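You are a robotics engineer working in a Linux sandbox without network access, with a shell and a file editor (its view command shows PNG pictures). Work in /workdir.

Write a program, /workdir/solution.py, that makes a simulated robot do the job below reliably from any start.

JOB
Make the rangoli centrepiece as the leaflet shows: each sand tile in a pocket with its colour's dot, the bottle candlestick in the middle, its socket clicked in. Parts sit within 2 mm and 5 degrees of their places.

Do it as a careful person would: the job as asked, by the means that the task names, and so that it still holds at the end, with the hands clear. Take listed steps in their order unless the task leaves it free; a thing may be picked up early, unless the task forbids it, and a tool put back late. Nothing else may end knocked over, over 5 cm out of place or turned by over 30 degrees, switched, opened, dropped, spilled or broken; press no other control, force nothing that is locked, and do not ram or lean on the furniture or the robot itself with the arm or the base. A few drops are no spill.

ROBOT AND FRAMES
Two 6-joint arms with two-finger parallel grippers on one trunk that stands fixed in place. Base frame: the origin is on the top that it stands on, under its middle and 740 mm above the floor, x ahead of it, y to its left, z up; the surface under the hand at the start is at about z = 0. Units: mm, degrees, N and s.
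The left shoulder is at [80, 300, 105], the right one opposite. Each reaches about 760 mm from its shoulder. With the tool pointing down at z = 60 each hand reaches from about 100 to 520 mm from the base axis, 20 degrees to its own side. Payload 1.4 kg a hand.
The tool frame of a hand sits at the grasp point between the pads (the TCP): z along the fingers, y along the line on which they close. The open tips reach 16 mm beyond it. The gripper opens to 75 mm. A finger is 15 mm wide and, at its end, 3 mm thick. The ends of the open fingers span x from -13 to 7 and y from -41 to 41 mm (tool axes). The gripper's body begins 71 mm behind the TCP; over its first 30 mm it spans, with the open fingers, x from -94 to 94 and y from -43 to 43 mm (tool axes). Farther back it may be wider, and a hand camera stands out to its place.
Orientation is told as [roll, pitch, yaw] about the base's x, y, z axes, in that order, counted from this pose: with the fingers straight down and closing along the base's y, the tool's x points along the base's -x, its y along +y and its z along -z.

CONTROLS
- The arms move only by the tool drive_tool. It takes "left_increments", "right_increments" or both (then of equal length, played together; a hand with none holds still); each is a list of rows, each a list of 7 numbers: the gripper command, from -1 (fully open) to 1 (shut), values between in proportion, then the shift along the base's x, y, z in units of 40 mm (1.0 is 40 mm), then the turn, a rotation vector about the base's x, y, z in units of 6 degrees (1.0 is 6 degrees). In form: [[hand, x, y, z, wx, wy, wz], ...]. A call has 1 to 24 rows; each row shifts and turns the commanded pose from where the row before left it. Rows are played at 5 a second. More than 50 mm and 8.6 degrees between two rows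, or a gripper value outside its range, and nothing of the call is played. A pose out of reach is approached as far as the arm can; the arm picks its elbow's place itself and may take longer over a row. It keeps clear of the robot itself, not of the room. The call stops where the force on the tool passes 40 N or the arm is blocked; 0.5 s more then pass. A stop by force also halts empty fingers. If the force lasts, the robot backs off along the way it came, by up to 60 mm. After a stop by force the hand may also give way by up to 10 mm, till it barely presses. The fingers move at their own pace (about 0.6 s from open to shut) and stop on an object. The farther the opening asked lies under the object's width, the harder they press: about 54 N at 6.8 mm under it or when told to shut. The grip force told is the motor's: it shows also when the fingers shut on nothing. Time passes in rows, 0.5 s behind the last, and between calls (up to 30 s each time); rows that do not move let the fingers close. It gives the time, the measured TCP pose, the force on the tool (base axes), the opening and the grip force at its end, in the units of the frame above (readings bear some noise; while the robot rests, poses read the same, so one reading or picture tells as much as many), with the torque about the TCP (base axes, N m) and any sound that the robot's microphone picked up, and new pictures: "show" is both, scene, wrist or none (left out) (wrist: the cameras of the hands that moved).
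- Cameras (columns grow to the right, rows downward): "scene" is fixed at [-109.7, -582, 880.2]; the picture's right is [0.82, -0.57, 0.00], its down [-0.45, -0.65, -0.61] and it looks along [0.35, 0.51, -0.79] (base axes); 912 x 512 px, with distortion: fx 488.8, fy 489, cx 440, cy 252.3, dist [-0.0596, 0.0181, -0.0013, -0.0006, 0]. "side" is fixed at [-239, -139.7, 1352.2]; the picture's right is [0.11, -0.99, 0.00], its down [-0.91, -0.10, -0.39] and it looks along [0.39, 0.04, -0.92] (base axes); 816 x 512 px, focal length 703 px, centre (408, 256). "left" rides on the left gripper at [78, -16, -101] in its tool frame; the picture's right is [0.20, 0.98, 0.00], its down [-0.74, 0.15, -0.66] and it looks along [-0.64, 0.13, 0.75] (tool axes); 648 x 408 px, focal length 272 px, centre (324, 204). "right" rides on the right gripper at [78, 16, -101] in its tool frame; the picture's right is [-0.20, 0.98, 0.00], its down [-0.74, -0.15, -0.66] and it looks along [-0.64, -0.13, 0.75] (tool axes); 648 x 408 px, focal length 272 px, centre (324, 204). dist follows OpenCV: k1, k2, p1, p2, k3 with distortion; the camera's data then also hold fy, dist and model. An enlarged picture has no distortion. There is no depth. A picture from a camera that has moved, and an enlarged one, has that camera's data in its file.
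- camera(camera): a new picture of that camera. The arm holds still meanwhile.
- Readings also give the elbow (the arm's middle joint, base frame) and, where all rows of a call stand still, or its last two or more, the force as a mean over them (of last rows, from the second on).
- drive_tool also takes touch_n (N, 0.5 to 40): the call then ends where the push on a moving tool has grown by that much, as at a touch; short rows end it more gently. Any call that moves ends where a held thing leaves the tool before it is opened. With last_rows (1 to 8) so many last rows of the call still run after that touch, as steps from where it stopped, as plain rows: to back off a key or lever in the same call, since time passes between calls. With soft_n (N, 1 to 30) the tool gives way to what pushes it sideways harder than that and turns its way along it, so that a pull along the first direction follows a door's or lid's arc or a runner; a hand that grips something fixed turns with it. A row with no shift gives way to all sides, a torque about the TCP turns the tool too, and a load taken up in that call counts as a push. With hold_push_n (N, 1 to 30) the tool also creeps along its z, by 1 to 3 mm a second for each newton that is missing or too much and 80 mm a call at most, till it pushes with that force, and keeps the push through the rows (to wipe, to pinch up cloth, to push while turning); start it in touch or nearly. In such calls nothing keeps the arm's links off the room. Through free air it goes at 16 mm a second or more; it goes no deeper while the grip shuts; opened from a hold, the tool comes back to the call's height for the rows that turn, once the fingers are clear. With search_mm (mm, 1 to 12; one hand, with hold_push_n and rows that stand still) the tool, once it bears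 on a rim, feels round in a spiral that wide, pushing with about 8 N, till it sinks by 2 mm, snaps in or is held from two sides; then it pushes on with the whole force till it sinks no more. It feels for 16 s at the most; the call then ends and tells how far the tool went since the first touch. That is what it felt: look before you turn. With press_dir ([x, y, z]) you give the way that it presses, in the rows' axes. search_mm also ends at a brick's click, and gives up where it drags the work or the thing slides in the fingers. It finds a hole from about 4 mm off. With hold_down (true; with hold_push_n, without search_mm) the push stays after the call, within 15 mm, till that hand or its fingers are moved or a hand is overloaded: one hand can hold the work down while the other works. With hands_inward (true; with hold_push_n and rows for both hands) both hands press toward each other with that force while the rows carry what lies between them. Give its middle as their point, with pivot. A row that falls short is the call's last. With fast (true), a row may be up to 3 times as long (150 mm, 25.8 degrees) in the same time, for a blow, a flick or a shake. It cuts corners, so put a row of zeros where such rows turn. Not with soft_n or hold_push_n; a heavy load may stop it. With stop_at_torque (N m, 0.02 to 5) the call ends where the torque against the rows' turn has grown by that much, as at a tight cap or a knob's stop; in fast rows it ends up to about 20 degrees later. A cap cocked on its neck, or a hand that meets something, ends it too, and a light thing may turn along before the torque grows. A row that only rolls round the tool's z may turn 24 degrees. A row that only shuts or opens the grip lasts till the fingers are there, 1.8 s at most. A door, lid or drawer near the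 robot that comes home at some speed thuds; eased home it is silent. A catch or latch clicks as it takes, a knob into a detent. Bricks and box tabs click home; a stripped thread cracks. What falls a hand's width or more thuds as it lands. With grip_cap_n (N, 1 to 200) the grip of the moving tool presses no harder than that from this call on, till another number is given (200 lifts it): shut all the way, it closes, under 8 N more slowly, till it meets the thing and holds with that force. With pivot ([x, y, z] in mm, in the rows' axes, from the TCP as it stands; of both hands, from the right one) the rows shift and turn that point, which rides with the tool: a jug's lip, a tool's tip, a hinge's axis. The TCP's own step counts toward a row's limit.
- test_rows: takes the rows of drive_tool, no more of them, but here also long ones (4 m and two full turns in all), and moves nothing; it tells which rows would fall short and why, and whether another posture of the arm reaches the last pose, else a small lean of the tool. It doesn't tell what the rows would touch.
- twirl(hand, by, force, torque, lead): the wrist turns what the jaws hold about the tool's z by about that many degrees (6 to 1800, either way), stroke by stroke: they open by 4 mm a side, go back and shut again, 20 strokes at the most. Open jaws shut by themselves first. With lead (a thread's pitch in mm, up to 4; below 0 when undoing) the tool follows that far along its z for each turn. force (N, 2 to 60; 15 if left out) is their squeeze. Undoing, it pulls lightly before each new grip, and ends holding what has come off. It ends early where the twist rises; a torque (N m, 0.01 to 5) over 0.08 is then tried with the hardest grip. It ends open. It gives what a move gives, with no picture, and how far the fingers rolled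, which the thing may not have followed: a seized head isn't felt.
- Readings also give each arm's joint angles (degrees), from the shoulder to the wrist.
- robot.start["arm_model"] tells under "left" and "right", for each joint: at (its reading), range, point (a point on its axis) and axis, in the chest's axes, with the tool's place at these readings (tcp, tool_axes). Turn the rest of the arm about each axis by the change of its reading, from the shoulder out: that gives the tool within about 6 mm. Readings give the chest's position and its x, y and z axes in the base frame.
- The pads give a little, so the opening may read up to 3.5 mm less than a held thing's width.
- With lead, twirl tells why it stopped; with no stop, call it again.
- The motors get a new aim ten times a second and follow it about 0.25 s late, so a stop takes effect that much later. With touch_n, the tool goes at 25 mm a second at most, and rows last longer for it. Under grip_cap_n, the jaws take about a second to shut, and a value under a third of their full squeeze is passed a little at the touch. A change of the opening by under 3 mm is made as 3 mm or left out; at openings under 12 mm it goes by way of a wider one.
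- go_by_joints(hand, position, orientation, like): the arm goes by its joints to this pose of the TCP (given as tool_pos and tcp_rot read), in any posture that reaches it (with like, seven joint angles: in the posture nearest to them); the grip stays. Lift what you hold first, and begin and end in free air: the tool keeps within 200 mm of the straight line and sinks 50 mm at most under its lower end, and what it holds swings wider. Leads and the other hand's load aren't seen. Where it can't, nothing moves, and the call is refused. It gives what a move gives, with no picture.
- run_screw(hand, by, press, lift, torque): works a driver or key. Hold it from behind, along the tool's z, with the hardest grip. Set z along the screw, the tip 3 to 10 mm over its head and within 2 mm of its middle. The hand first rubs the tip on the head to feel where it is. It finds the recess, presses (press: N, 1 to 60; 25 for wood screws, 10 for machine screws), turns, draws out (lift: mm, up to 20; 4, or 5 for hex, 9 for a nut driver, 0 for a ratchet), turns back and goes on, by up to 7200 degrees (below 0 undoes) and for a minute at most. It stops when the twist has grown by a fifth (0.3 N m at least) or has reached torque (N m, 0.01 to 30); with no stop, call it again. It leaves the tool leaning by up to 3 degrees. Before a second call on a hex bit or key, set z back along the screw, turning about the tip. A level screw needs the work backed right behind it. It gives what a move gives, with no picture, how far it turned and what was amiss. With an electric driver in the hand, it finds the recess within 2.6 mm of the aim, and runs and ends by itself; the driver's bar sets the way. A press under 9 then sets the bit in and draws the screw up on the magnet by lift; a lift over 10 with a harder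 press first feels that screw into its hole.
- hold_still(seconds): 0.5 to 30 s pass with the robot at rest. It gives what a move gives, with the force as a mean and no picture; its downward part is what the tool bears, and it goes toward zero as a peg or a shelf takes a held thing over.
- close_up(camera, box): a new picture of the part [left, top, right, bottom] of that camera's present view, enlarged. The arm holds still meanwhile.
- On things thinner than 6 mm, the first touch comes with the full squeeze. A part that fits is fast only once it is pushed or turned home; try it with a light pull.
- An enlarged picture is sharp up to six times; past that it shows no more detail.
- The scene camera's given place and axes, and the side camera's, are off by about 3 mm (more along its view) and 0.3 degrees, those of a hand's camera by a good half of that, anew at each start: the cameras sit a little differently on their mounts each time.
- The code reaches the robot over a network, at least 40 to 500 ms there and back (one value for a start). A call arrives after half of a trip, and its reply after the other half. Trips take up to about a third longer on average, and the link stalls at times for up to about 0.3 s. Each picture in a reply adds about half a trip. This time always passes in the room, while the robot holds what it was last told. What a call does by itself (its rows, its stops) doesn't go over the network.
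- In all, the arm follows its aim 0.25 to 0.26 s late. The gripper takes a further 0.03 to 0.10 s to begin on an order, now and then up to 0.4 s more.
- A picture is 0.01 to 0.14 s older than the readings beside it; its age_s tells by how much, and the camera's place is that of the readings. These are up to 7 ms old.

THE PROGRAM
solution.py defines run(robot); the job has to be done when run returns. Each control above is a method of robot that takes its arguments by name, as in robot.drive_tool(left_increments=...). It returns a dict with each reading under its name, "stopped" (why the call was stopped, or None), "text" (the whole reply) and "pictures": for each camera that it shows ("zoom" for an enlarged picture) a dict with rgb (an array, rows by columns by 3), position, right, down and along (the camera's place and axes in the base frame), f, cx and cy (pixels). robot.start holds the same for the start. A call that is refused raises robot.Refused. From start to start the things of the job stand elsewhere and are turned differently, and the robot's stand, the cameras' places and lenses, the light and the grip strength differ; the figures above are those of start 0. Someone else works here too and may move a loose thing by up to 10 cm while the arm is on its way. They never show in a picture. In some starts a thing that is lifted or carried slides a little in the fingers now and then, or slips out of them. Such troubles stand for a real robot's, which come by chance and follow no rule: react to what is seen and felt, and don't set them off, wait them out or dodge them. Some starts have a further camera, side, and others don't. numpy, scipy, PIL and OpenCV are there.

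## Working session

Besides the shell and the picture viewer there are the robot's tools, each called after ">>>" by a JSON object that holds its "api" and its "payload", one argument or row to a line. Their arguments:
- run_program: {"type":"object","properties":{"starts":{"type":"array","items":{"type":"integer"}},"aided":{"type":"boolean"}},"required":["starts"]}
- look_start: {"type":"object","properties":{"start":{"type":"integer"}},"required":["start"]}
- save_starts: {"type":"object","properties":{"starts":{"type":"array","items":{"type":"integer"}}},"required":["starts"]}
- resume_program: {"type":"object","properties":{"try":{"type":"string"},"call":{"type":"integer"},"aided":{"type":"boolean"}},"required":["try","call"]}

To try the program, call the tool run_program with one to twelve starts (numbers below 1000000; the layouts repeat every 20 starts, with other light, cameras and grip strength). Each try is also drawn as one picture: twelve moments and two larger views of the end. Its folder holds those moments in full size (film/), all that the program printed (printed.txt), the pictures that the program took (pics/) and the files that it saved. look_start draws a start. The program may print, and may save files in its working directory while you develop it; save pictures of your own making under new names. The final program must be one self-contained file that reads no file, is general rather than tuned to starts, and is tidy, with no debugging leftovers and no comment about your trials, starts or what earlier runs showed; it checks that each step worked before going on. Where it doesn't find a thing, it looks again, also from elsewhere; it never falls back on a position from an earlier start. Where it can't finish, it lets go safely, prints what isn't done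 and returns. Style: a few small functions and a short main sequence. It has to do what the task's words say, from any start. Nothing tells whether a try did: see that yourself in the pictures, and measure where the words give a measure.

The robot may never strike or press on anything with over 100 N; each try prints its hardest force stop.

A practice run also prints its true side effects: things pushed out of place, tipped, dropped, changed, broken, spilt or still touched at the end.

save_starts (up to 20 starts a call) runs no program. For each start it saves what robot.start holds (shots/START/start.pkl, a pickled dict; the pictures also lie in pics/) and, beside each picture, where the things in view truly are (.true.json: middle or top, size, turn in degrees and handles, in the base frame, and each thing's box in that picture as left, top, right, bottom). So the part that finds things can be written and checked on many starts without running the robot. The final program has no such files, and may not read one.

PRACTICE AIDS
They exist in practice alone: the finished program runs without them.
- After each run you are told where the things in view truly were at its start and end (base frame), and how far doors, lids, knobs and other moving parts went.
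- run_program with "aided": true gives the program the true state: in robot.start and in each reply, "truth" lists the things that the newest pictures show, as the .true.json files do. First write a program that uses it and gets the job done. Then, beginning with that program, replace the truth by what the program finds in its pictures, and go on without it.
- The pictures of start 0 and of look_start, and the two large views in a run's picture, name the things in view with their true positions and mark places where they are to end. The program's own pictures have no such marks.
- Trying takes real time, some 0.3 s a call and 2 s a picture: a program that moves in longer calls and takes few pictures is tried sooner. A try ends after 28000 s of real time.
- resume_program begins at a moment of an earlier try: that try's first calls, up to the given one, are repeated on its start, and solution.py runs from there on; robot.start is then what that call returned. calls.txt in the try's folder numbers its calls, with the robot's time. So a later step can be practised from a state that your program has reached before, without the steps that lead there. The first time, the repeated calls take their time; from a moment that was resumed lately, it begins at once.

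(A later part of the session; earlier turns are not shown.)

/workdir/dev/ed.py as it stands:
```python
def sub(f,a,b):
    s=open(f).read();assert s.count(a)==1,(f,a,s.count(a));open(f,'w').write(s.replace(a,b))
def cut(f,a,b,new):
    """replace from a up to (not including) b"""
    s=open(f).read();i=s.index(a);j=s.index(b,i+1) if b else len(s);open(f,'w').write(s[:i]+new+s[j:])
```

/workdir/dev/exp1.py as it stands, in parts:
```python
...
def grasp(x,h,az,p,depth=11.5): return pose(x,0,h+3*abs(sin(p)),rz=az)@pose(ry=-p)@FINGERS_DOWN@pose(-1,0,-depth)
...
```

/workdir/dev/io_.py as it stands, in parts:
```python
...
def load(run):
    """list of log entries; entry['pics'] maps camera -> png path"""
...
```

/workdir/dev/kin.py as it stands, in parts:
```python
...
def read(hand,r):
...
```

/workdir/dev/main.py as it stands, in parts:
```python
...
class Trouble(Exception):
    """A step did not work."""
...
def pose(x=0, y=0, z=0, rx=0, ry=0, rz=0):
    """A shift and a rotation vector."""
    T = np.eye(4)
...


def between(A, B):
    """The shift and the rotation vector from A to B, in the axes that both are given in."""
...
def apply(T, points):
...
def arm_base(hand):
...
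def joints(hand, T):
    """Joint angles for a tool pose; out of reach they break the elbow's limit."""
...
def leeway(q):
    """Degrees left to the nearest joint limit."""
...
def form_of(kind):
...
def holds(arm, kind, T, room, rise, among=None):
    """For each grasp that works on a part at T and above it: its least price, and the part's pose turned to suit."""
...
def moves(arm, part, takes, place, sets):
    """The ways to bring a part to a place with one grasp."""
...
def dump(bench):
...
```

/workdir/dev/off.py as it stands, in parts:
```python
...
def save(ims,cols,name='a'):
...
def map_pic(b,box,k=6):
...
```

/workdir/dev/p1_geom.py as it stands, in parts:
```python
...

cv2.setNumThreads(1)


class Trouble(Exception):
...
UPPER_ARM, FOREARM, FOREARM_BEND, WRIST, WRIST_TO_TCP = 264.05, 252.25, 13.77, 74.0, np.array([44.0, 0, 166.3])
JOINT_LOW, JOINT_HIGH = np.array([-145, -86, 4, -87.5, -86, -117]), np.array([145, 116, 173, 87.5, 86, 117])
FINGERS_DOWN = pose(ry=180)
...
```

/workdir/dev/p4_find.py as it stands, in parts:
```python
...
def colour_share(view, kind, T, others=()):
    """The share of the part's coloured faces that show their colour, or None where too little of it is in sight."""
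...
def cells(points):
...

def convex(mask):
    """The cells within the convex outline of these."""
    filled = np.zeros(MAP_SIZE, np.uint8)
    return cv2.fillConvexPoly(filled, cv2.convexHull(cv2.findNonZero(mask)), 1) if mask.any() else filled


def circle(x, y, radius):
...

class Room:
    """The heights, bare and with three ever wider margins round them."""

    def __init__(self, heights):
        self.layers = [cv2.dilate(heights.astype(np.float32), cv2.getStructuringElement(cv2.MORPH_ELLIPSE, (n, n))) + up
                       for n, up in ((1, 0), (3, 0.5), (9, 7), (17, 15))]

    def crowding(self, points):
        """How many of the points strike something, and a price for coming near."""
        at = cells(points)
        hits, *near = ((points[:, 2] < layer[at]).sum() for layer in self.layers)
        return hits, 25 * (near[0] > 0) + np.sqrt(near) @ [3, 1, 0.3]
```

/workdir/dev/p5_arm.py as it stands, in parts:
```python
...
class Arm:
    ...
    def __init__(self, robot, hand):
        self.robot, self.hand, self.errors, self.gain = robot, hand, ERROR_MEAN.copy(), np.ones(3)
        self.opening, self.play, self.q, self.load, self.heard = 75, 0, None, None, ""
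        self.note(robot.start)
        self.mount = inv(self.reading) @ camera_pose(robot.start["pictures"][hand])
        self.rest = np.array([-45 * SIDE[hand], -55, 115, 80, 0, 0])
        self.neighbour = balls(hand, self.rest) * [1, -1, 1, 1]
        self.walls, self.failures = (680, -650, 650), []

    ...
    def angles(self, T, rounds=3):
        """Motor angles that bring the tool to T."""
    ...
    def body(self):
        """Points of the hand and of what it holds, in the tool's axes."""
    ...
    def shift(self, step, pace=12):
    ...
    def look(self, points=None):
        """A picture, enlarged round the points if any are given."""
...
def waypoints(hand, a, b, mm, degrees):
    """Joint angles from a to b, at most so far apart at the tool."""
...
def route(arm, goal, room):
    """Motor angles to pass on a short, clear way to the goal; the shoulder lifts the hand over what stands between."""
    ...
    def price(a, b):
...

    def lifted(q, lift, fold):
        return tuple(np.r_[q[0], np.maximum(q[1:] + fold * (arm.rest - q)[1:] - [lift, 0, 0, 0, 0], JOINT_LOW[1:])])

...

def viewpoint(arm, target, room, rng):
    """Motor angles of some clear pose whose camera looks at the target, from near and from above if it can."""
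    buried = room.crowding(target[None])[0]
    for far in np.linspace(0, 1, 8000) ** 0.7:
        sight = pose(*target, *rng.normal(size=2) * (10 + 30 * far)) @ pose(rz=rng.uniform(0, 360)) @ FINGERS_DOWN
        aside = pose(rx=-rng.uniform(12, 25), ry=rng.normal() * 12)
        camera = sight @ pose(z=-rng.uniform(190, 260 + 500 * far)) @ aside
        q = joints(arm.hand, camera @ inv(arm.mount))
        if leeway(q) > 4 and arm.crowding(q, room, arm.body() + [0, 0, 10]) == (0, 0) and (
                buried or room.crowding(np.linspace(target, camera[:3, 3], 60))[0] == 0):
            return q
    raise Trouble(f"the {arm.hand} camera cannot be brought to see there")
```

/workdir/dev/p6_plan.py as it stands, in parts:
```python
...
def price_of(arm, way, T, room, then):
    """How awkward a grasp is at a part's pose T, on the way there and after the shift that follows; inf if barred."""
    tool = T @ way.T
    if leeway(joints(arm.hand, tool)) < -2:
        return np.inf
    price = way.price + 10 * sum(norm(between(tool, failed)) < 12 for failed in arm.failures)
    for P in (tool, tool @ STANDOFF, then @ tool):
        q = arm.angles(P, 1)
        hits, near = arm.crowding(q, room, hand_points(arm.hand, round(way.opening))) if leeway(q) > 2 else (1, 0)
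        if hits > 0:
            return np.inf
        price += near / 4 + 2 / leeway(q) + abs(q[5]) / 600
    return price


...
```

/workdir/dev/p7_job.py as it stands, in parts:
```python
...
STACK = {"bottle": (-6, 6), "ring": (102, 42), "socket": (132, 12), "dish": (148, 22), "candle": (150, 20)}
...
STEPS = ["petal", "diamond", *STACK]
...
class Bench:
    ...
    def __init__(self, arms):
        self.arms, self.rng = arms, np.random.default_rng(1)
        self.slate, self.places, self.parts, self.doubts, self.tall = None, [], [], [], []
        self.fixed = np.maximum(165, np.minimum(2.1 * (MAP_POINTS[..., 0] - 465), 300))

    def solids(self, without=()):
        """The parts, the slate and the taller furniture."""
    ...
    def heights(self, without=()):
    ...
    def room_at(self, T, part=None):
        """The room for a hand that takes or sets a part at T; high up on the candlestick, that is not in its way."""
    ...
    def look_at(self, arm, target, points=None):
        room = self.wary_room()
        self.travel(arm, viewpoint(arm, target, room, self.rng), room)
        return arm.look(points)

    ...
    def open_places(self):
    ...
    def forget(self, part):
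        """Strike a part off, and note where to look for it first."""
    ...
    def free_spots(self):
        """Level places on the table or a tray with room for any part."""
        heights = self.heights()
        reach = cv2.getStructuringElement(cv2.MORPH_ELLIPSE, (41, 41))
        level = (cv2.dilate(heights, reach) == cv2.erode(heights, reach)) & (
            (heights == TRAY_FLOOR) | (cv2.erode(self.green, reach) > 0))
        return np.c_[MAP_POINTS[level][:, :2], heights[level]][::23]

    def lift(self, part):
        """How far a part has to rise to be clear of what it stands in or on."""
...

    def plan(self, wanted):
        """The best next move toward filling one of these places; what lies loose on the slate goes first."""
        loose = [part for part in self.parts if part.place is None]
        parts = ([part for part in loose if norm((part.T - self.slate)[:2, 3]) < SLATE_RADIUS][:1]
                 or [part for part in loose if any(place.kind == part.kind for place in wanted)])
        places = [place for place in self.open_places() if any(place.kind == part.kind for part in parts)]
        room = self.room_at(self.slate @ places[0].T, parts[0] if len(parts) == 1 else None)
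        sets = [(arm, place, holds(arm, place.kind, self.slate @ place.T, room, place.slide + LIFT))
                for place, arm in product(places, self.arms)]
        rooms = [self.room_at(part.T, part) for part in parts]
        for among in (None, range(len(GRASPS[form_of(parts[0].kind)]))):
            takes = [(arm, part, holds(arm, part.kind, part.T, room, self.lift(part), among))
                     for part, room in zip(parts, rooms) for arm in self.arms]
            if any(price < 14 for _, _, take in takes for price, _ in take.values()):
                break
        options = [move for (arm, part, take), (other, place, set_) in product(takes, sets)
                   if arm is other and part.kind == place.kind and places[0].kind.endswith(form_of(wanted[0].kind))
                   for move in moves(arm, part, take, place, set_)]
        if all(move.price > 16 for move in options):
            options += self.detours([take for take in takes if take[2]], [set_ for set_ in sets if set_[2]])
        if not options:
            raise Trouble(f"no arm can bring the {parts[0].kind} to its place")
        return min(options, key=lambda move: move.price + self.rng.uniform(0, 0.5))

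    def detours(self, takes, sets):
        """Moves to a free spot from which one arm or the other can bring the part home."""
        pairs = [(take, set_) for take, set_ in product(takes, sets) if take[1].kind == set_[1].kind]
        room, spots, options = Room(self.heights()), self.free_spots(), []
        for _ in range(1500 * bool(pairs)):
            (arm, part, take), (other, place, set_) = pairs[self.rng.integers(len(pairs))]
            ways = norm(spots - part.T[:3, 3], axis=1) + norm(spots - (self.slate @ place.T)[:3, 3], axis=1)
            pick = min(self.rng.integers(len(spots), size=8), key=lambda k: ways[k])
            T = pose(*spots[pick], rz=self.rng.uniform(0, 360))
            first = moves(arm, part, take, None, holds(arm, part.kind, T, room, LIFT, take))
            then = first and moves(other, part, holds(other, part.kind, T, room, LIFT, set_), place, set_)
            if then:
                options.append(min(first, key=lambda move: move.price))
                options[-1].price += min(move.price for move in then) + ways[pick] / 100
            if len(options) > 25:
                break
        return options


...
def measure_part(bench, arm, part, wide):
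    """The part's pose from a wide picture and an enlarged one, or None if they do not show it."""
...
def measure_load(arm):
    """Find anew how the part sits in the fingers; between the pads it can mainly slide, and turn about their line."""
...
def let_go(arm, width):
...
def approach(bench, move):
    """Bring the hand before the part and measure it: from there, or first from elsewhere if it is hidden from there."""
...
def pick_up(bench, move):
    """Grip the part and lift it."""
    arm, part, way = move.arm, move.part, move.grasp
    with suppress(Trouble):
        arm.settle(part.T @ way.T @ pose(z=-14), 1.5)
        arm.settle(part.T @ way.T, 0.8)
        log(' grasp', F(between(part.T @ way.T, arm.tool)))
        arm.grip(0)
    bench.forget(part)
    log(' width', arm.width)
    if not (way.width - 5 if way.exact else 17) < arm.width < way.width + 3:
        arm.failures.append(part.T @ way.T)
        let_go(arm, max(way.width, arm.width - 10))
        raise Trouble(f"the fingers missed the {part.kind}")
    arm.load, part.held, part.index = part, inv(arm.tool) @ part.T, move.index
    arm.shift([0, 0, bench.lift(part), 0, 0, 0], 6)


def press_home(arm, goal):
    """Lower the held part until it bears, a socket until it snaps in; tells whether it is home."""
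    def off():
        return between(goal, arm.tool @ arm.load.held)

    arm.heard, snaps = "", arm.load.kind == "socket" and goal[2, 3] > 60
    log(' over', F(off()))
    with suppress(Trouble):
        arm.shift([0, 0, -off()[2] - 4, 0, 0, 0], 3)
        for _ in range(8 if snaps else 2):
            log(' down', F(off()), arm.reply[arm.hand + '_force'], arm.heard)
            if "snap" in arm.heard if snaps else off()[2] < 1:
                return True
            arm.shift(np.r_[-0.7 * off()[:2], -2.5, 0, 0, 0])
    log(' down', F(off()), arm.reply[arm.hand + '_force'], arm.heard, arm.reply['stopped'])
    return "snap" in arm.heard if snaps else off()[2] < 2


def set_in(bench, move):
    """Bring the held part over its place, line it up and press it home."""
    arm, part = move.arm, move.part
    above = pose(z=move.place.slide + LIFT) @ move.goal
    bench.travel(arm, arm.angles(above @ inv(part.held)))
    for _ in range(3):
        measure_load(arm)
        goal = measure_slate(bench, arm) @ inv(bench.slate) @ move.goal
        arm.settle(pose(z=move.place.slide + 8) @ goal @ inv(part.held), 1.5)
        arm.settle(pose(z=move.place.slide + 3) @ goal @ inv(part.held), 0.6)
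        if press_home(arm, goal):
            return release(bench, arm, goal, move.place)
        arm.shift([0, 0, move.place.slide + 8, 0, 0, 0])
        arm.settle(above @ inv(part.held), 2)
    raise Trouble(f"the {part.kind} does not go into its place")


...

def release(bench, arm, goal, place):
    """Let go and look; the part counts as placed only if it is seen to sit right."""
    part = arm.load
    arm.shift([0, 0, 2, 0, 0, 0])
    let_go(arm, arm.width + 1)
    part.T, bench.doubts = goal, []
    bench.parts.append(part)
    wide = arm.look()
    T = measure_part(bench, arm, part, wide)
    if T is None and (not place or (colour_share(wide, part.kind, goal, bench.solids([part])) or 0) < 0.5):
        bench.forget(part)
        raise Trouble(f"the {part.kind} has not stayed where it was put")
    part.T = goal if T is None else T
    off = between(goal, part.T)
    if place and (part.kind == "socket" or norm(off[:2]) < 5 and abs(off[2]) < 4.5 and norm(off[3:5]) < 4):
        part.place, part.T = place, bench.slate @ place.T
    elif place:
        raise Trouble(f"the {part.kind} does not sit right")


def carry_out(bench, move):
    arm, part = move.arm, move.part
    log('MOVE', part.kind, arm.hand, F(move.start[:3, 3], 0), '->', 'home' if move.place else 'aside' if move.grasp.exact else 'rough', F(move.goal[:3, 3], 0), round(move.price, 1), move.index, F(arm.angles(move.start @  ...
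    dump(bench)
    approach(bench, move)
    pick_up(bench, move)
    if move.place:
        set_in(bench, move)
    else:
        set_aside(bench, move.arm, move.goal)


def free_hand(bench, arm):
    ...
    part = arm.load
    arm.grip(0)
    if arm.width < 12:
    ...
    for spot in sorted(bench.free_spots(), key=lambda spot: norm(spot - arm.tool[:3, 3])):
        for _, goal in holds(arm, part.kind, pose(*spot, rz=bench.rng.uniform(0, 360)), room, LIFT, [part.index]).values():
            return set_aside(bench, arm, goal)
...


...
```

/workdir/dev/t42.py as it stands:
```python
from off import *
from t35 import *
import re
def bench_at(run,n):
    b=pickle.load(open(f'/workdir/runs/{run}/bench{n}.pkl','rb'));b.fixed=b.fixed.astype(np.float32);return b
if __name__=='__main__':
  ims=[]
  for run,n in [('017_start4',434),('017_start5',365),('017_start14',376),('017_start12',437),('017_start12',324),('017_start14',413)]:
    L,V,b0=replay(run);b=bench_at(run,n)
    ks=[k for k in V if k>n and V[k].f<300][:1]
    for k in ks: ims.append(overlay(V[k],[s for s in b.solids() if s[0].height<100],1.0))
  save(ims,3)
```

View /workdir/v/a.png

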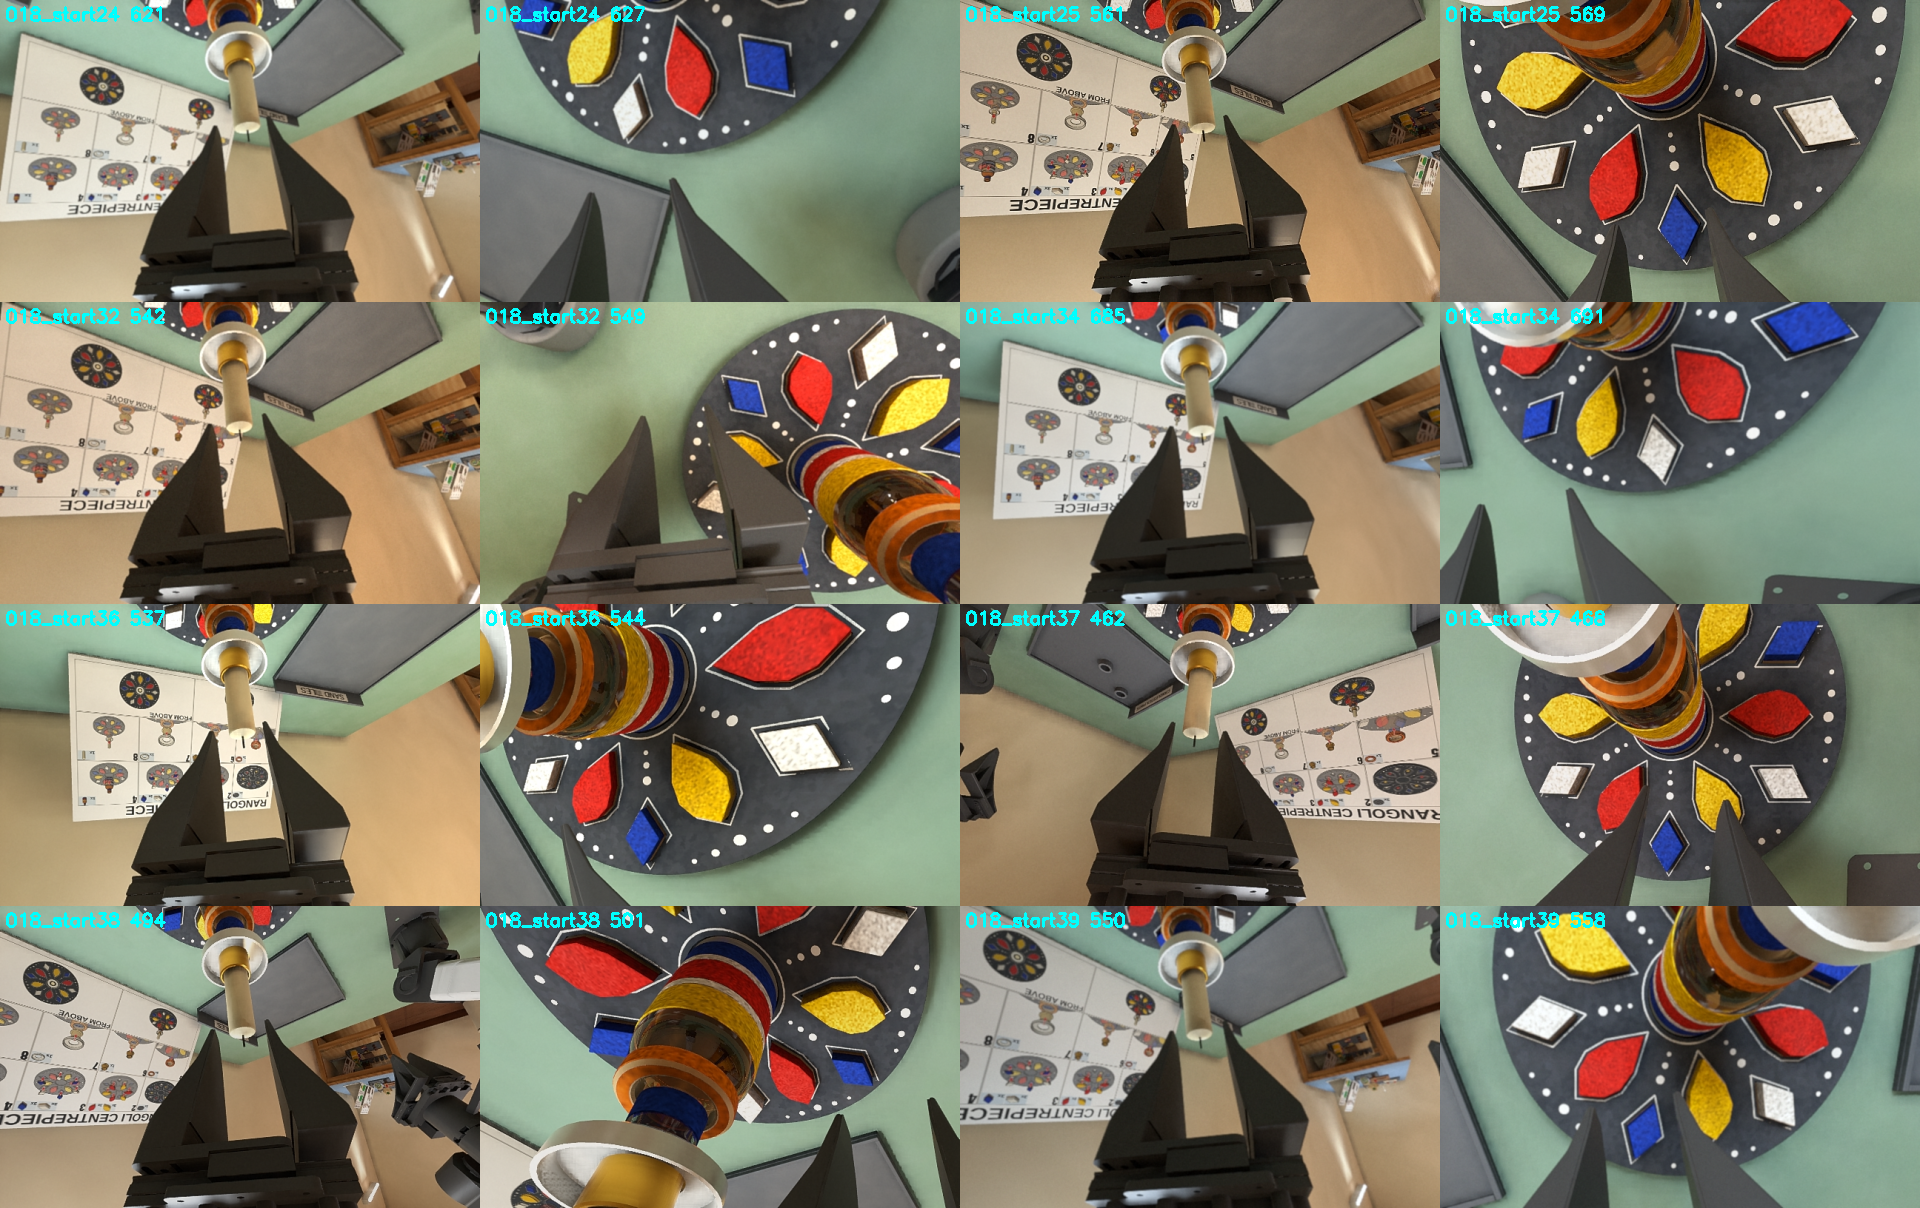

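```bash
cd /workdir/dev; python - <<'E'
from ed import *
cut('p4_find.py','class Room:',None,'''class Room:
    """The heights, bare and with ever wider margins round them."""

    def __init__(self, heights):
        self.layers = [heights.astype(np.float32)]
        for size, rise in ((3, 0.5), (7, 6.5), (9, 8), (21, 12)):
            self.layers.append(cv2.dilate(self.layers[-1], disc(size)) + rise)

    def crowding(self, points):
        """How many of the points strike something, and a price for coming near."""
        at = cells(points)
        hits, *near = ((points[:, 2] < layer[at]).sum() for layer in self.layers)
        return hits, 25 * (near[0] > 0) + np.sqrt(near) @ [3, 1, 0.3, 0.03]
''')
sub('p4_find.py','def convex(mask):','''def disc(size):
    return cv2.getStructuringElement(cv2.MORPH_ELLIPSE, (size, size))


def convex(mask):''')
sub('p7_job.py','''        heights = self.heights()
        reach = cv2.getStructuringElement(cv2.MORPH_ELLIPSE, (41, 41))
''','''        heights, reach = self.heights(), disc(41)
''')
cut('p5_arm.py','def viewpoint(',None,'''def viewpoint(arm, target, room, rng):
    """Motor angles of some clear pose whose camera sees round the target, from near and from above if it can."""
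    around = np.insert(circle(*target[:2], 12)[::4], 2, target[2], axis=1)

    def screened(eyes):
        return room.crowding(np.linspace(around, eyes, 60).reshape(-1, 3))[0]

    for far in np.linspace(0, 1, 8000) ** 0.7:
        sight = pose(*target, *rng.normal(size=2) * (10 + 30 * far)) @ pose(rz=rng.uniform(0, 360)) @ FINGERS_DOWN
        aside = pose(rx=-rng.uniform(12, 25), ry=rng.normal() * 12)
        camera = sight @ pose(z=-rng.uniform(190, 260 + 500 * far)) @ aside
        q = joints(arm.hand, camera @ inv(arm.mount))
        if (leeway(q) > 4 and arm.crowding(q, room, arm.body()) == (0, 0)
                and screened(camera[:3, 3]) <= screened(around + [0, 0, camera[2, 3] - target[2]]) + 30 * far ** 2):
            return q
    raise Trouble(f"the {arm.hand} camera cannot be brought to see there")
''')
cut('p7_job.py','def press_home(','def set_in(','''def press_home(arm, goal):
    """Lower the held part until it bears, the socket until it snaps in; tells whether it is home."""
    def off():
        return between(goal, arm.tool @ arm.load.held)

    def home():
        log(' down', F(off()), arm.reply[arm.hand + '_force'], arm.heard)
        return "snap" in arm.heard if snaps else off()[2] < 1.3

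    arm.heard, snaps = "", arm.load.kind == "socket" and goal[2, 3] > 60
    log(' over', F(off()))
    with suppress(Trouble):
        arm.shift([0, 0, -off()[2] - 4, 0, 0, 0], 3)
        for _ in range(8 if snaps else 1):
            if home():
                return True
            arm.shift(np.r_[-0.7 * off()[:2], -2.5, 0, 0, 0])
    return home()


''')
sub('p7_job.py','''    for _ in range(3):
        measure_load(arm)''','''    for _ in range(4):
        measure_load(arm)''')
cut('p7_job.py','    def plan(self, wanted):','    def detours(','''    def plan(self, wanted):
        """The best move toward filling one of these places; what lies loose on the slate, or in the way, goes first."""
        def near(parts, T, radius):
            return [[part] for part in parts if norm((part.T - T)[:2, 3]) < radius]

        loose, kinds = [part for part in self.parts if part.place is None], {place.kind for place in wanted}
        due, later = ([part for part in loose if (part.kind in kinds) == now] for now in (True, False))
        later.sort(key=lambda part: norm((part.T - due[0].T)[:2, 3]))
        for parts in near(loose, self.slate, SLATE_RADIUS) + [due] + near(later, due[0].T, 110):
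            if options := self.options(parts, parts[0].kind in kinds):
                return min(options, key=lambda move: move.price + self.rng.uniform(0, 0.5))
        raise Trouble(f"no arm can bring the {due[0].kind} to its place")

    def options(self, parts, due):
        """Moves of one of these parts: home if they are due, and to a free spot if that is barred or awkward."""
        places = [place for place in self.open_places() if any(place.kind == part.kind for part in parts)]
        room = self.room_at(self.slate @ places[0].T, parts[0] if len(parts) == 1 else None)
        sets = [(arm, place, holds(arm, place.kind, self.slate @ place.T, room, place.slide + LIFT))
                for place, arm in product(places, self.arms)]
        rooms = [self.room_at(part.T, part) for part in parts]
        for among in (None, range(len(GRASPS[form_of(parts[0].kind)]))):
            takes = [(arm, part, holds(arm, part.kind, part.T, room, self.lift(part), among))
                     for part, room in zip(parts, rooms) for arm in self.arms]
            if any(price < 14 for _, _, take in takes for price, _ in take.values()):
                break
        pairs = [(take, put) for take, put in product(takes, sets) if take[2] and put[2] and take[1].kind == put[1].kind]
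        direct = [move for (arm, part, take), (other, place, put) in pairs if due and arm is other
                  for move in moves(arm, part, take, place, put)]
        return direct if any(move.price < 17 for move in direct) else direct + self.detours(pairs)

''')
sub('p7_job.py','''    def detours(self, takes, sets):
        """Moves to a free spot from which one arm or the other can bring the part home."""
        pairs = [(take, set_) for take, set_ in product(takes, sets) if take[1].kind == set_[1].kind]
''','''    def detours(self, pairs):
        """Moves to a free spot from which one arm or the other can bring the part home."""
''')
s=open('p7_job.py').read().replace('set_)','put)').replace('set_,','put,');open('p7_job.py','w').write(s)
cut('p7_job.py','def release(','def carry_out(','''def release(bench, arm, goal, place):
    """Let go and look; the part counts as placed only if it is seen to sit right, or was heard to snap in."""
    part = arm.load
    arm.shift([0, 0, 2, 0, 0, 0])
    let_go(arm, arm.width + 1)
    part.T, bench.doubts = goal, []
    bench.parts.append(part)
    wide = arm.look()
    T = goal if place and part.kind == "socket" else measure_part(bench, arm, part, wide)
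    if T is None and part.kind in STACK and (colour_share(wide, part.kind, goal, bench.solids([part])) or 0) > 0.5:
        T = goal
    if T is None:
        bench.forget(part)
        raise Trouble(f"the {part.kind} is not as it was put")
    part.T, off = T, between(goal, T)
    if place and norm(off[:2]) < 5 and abs(off[2]) < 4.5 and norm(off[3:5]) < 4:
        part.place, part.T = place, bench.slate @ place.T
    elif place:
        raise Trouble(f"the {part.kind} does not sit right")


''')
E
grep -n "set_" p7_job.py | grep -v "set_in\|set_aside"; cat > mc.py <<'E'
"""offline: shuffle parts and plan the whole job"""
from t42 import *
import time,sys,copy
def first_bench(run):
    f=sorted(glob.glob(f'/workdir/runs/{run}/bench*.pkl'),key=lambda f:int(f.split('bench')[-1][:-4]))
    for g in f:
        b=bench_at(run,int(g.split('bench')[-1][:-4]))
        if len(b.parts)==17: return b
def shuffle(b,rng,p=.5):
    for part in b.parts:
        if part.place or rng.random()>p: continue
        H=cv2.dilate(b.heights([part]),disc(3))
        for _ in range(200):
            T=pose(*(part.T[:2,3]+rng.uniform(-80,80,2)),rz=rng.uniform(0,360));sk=SHAPES[part.kind].skin*[1,1,0]
            h=H[cells(apply(T,np.vstack([sk,sk*.7,sk*.4])))];r=min(norm(T[:2,3]-arm_base(a.hand)[:2]) for a in b.arms)
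            if np.ptp(h)==0 and h[0] in(0,6) and 105<r<470 and T[0,3]>130 and b.table[cells(T[:3,3])]:
                part.T=pose(z=h[0])@T;break
def simulate(b,name):
    t=time.time();out=[]
    for a in b.arms: a.q=a.rest;a.failures=[];a.load=None
    for form in STEPS:
        while places:=[p for p in b.open_places() if p.kind.endswith(form)]:
            try:
                if len(out)>40: raise Trouble('LOOP')
                m=b.plan(places);arm,part=m.arm,m.part;arm.opening=m.grasp.opening
                for o in b.arms:
                    if o is not arm and abs(o.q-o.rest).max()>5: route(o,o.rest,Room(b.heights()));o.q=o.rest
                route(arm,arm.angles(m.start@m.grasp.T@STANDOFF),Room(b.heights()))
                b.forget(part);arm.load=part;part.held=inv(m.grasp.T);arm.width=m.grasp.width;arm.q=arm.angles(pose(z=LIFT)@m.start@m.grasp.T)
                route(arm,arm.angles(pose(z=m.place.slide+LIFT if m.place else LIFT)@m.goal@m.grasp.T),Room(b.heights()))
                arm.load=None;arm.q=arm.angles(m.goal@m.grasp.T@STANDOFF);part.T=m.goal;part.place=m.place;b.parts.append(part)
                if not m.place or m.price>17: out.append(f"{form_of(part.kind)[:2]}{'' if m.place else '*' if m.grasp.exact else '~'}{'' if part.kind.endswith(form) else '!'}{m.price:.0f}")
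            except Trouble as e:
                out.append('FAIL '+str(e)+str([F(p.T[:2,3],0) for p in b.parts if not p.place and p.kind.endswith(form)]));b.arms[0].load=b.arms[1].load=None
                pickle.dump(b,open(f'fail_{name}.pkl','wb'));print(name,round(time.time()-t),*out,flush=True);return
    print(name,round(time.time()-t),*out,flush=True)
if __name__=='__main__':
    runs=sorted(r for r in os.listdir('../runs') if r.startswith('018'))
    for seed in range(int(sys.argv[1]),int(sys.argv[2])):
        b=first_bench(runs[seed%len(runs)]);shuffle(b,np.random.default_rng(seed));simulate(b,f'{seed}')
E
python -c "import off"; (timeout 560 python mc.py 0 12 > mc_a.txt 2>&1 &) ; sleep 2; timeout 560 python mc.py 12 24 > mc_b.txt 2>&1; cat mc_a.txt mc_b.txt
```

```text
0 31 pe23
1 39 pe*12 di~43
2 38 di25
3 33
4 34
5 38 pe21 pe29
6 32 pe19 pe~45 FAIL there is no clear way for the left arm[[186, 157]]
7 43 pe*11 di*14
8 40 pe*26 di*24
9 37 di~44
10 38 di18
12 34 pe19 pe30 pe*33
13 32
14 35 pe20
15 39 di*13
16 40 pe*10 di~37
17 38 pe20 di~43
18 34
19 36 pe*13
20 38 pe*13
21 41 pe21 pe20 pe~32
22 41 pe*11 pe*12
23 62 pe*10 di*14 di18
```

```bash
cd /workdir/dev; cat > t47.py <<'E'
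from t42 import *
b=pickle.load(open('fail_6.pkl','rb'))
print([ (p.kind,F(between(np.eye(4),p.T),0)) for p in b.parts if not p.place]);print([F(a.q,0) for a in b.arms])
b0=b
save([map_pic(b,[0,400,-50,450],4)],1)
E
python t47.py; grep -n "def route" -A30 p5_arm.py | head -5
```

```text
[('bottle', [363, -247, 6, 0, 0, 0]), ('dish', [243, -242, 6, 0, 0, 119]), ('ring', [494, -338, 0, 0, 0, 0]), ('white diamond', [186, 157, 0, 0, 0, 109]), ('candle', [209, -290, 6, 0, 0, -133]), ('socket', [301, -197, 6, 0, 0, 0])]
[[-69, 11, 103, 64, 0, -101], [-45, -55, 115, 80, 0, 0]]
111:def route(arm, goal, room):
112-    """Motor angles to pass on a short, clear way to the goal; the shoulder lifts the hand over what stands between."""
113-    body = arm.body()
114-    allowed = max(arm.crowding(q, room, body)[0] for q in (arm.q, goal))
115-
```

```bash
cd /workdir/dev; cat > t47.py <<'E'
from t42 import *
b=pickle.load(open('fail_6.pkl','rb'));room=Room(b.heights())
for i in range(4):
    m=b.plan([p for p in b.open_places() if 'diamond' in p.kind]);arm=m.arm;arm.opening=m.grasp.opening
    g=arm.angles(m.start@m.grasp.T@STANDOFF);print(round(m.price,1),m.index,F(g,0),arm.crowding(g,room,arm.body()),arm.crowding(arm.q,room,arm.body()))
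    try: print([F(q,0) for q in route(arm,g,room)])
    except Trouble as e:
        print(e)
        for up in(0,6,16,34):
            a,c=arm.q-[0,up,0,0,0,0],g-[0,up,0,0,0,0]
            print(up,[round(arm.crowding(q,room,arm.body())[0]) for q in np.linspace(a,c,14)])
E
python t47.py
```

```text
5.2 22 [-51, -18, 132, 57, 8, 51] (np.int64(0), np.float64(0.08485281374238571)) (np.int64(0), np.float64(0.19672315572906))
there is no clear way for the left arm
0 [0, 15, 46, 48, 15, 0, 0, 0, 0, 0, 0, 0, 0, 0]
6 [0, 29, 65, 53, 11, 0, 0, 0, 0, 0, 0, 0, 0, 0]
16 [26, 72, 76, 37, 1, 0, 0, 0, 0, 0, 0, 0, 0, 0]
34 [97, 71, 22, 0, 0, 0, 0, 0, 0, 0, 0, 0, 0, 0]
5.2 22 [-51, -18, 132, 57, 8, 51] (np.int64(0), np.float64(0.08485281374238571)) (np.int64(0), np.float64(0.19672315572906))
there is no clear way for the left arm
0 [0, 15, 46, 48, 15, 0, 0, 0, 0, 0, 0, 0, 0, 0]
6 [0, 29, 65, 53, 11, 0, 0, 0, 0, 0, 0, 0, 0, 0]
16 [26, 72, 76, 37, 1, 0, 0, 0, 0, 0, 0, 0, 0, 0]
34 [97, 71, 22, 0, 0, 0, 0, 0, 0, 0, 0, 0, 0, 0]
5.2 22 [-51, -18, 132, 57, 8, 51] (np.int64(0), np.float64(0.08485281374238571)) (np.int64(0), np.float64(0.19672315572906))
there is no clear way for the left arm
0 [0, 15, 46, 48, 15, 0, 0, 0, 0, 0, 0, 0, 0, 0]
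6 [0, 29, 65, 53, 11, 0, 0, 0, 0, 0, 0, 0, 0, 0]
16 [26, 72, 76, 37, 1, 0, 0, 0, 0, 0, 0, 0, 0, 0]
34 [97, 71, 22, 0, 0, 0, 0, 0, 0, 0, 0, 0, 0, 0]
5.2 22 [-51, -18, 132, 57, 8, 51] (np.int64(0), np.float64(0.08485281374238571)) (np.int64(0), np.float64(0.19672315572906))
there is no clear way for the left arm
0 [0, 15, 46, 48, 15, 0, 0, 0, 0, 0, 0, 0, 0, 0]
6 [0, 29, 65, 53, 11, 0, 0, 0, 0, 0, 0, 0, 0, 0]
16 [26, 72, 76, 37, 1, 0, 0, 0, 0, 0, 0, 0, 0, 0]
34 [97, 71, 22, 0, 0, 0, 0, 0, 0, 0, 0, 0, 0, 0]
```

```bash
cd /workdir/dev; python - <<'E'
from ed import *
cut('p5_arm.py','    def lifted(q, lift, fold):','def viewpoint(','''    def exits(q, fold, scatter):
        folded = np.r_[q[0], (q + fold * (arm.rest - q))[1:]]
        ways = [folded - [0, lift, 0, 0, 0, 0] + RNG.normal(size=6) * scatter for lift in (0, 3, 6, 10, 16, 24, 34)]
        return [tuple(np.clip(way, JOINT_LOW + 1, JOINT_HIGH - 1)) for way in ways]

    best, least = None, np.inf
    for fold, scatter in [(0, 0), (0.3, 0), (0.7, 0)] + [(0, 15)] * 12:
        for way in product([tuple(arm.q)], exits(arm.q, fold, scatter), exits(goal, fold, scatter), [tuple(goal)]):
            cost = price(*way[:2]) + price(*way[2:])
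            if cost + len(waypoints(arm.hand, *way[1:3], 10, 4)) < least and cost + price(*way[1:3]) < least:
                best, least = way, cost + price(*way[1:3])
        if least < (3000 if scatter or fold > 0.5 else 1000):
            break
    if best is None:
        raise Trouble(f"there is no clear way for the {arm.hand} arm")
    return [np.array(q) for q in dict.fromkeys(best)][1:]


''')
sub('p1_geom.py','np.array([-145, -86, 4, -87.5','np.array([-145, -86, 24, -87.5')
sub('p1_geom.py','cv2.setNumThreads(1)\n','cv2.setNumThreads(1)\nRNG = np.random.default_rng(1)\n')
for f in('p5_arm.py','p7_job.py'):
    s=open(f).read().replace('self.arms, self.rng = arms, np.random.default_rng(1)','self.arms = arms').replace('target, room, self.rng)','target, room)').replace('target, room, rng)','target, room)').replace('self.rng.','RNG.').replace('bench.rng.','RNG.').replace(' rng.',' RNG.').replace('*rng.','*RNG.').replace('=rng.','=RNG.').replace('-rng.','-RNG.');open(f,'w').write(s)
E
grep -n "rng" p[1-7]_*.py; python t47.py | head -4;  (timeout 540 python mc.py 24 38 > mc_a.txt 2>&1 &) ; sleep 2; timeout 540 python mc.py 40 54 > mc_b.txt 2>&1; cat mc_a.txt mc_b.txt
```

```text
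p1_geom.py:19:RNG = np.random.default_rng(1)
p3_parts.py:157:        steps = np.random.default_rng(0).normal(size=(tries, 6)) * np.minimum(spread, reach / 2) * np.linspace(
5.2 22 [-51, -18, 132, 57, 8, 51] (np.int64(0), np.float64(0.08485281374238571)) (np.int64(0), np.float64(0.19672315572906))
[[-59, 10, 92, 63, 0, -83], [-41, -12, 131, 53, 5, 25], [-51, -18, 132, 57, 8, 51]]
5.2 22 [-51, -18, 132, 57, 8, 51] (np.int64(0), np.float64(0.08485281374238571)) (np.int64(0), np.float64(0.19672315572906))
[[-74, 17, 99, 75, -10, -114], [-32, -20, 122, 55, -32, 24], [-51, -18, 132, 57, 8, 51]]
24 46 di~36
25 54 pe*13 pe~34 di~33
26 51 pe*11 di25
27 42 pe*14 pe21
28 41 pe23
29 42 pe21
30 44
31 54 pe*10 pe*10 di*13
32 54 di*14 di*23
33 46 di~44
34 47 di25
40 43 pe20
41 51 pe~32 di~44
42 56 pe25 pe~31 di25
43 46 pe21 di*19
44 44 pe*14 pe21
45 45 pe*13
46 47 pe*9 pe22
47 46 pe*28 di*13
48 56 pe20 pe*26 di*21 di~36
49 53 pe*12 pe20
50 38
```

```bash
cd /workdir/dev; python - <<'E'
from ed import *
sub('p7_job.py','        arm.failures.append(part.T @ way.T)\n','')
sub('p7_job.py','''    dump(bench)
    approach(bench, move)''','''    dump(bench)
    move.arm.tried += [move.start @ move.grasp.T, move.goal @ move.grasp.T]
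    approach(bench, move)''')
sub('p7_job.py','''        set_in(bench, move)
    else:''','''        set_in(bench, move)
        move.arm.tried = []
    else:''')
sub('p7_job.py','def carry_out(bench, move):\n','def carry_out(bench, move):\n    """Make a move; till a part is home, the poses tried count against trying them again."""\n')
sub('p6_plan.py','sum(norm(between(tool, failed)) < 12 for failed in arm.failures)','sum(norm(between(tool, tried)) < 12 for tried in arm.tried)')
sub('p5_arm.py','self.walls, self.failures','self.walls, self.tried')
E
sed -i 's/a.failures=\[\]/a.tried=[]/' mc.py t44.py t46.py; python -c "import off"
```

```text
(no output)
```

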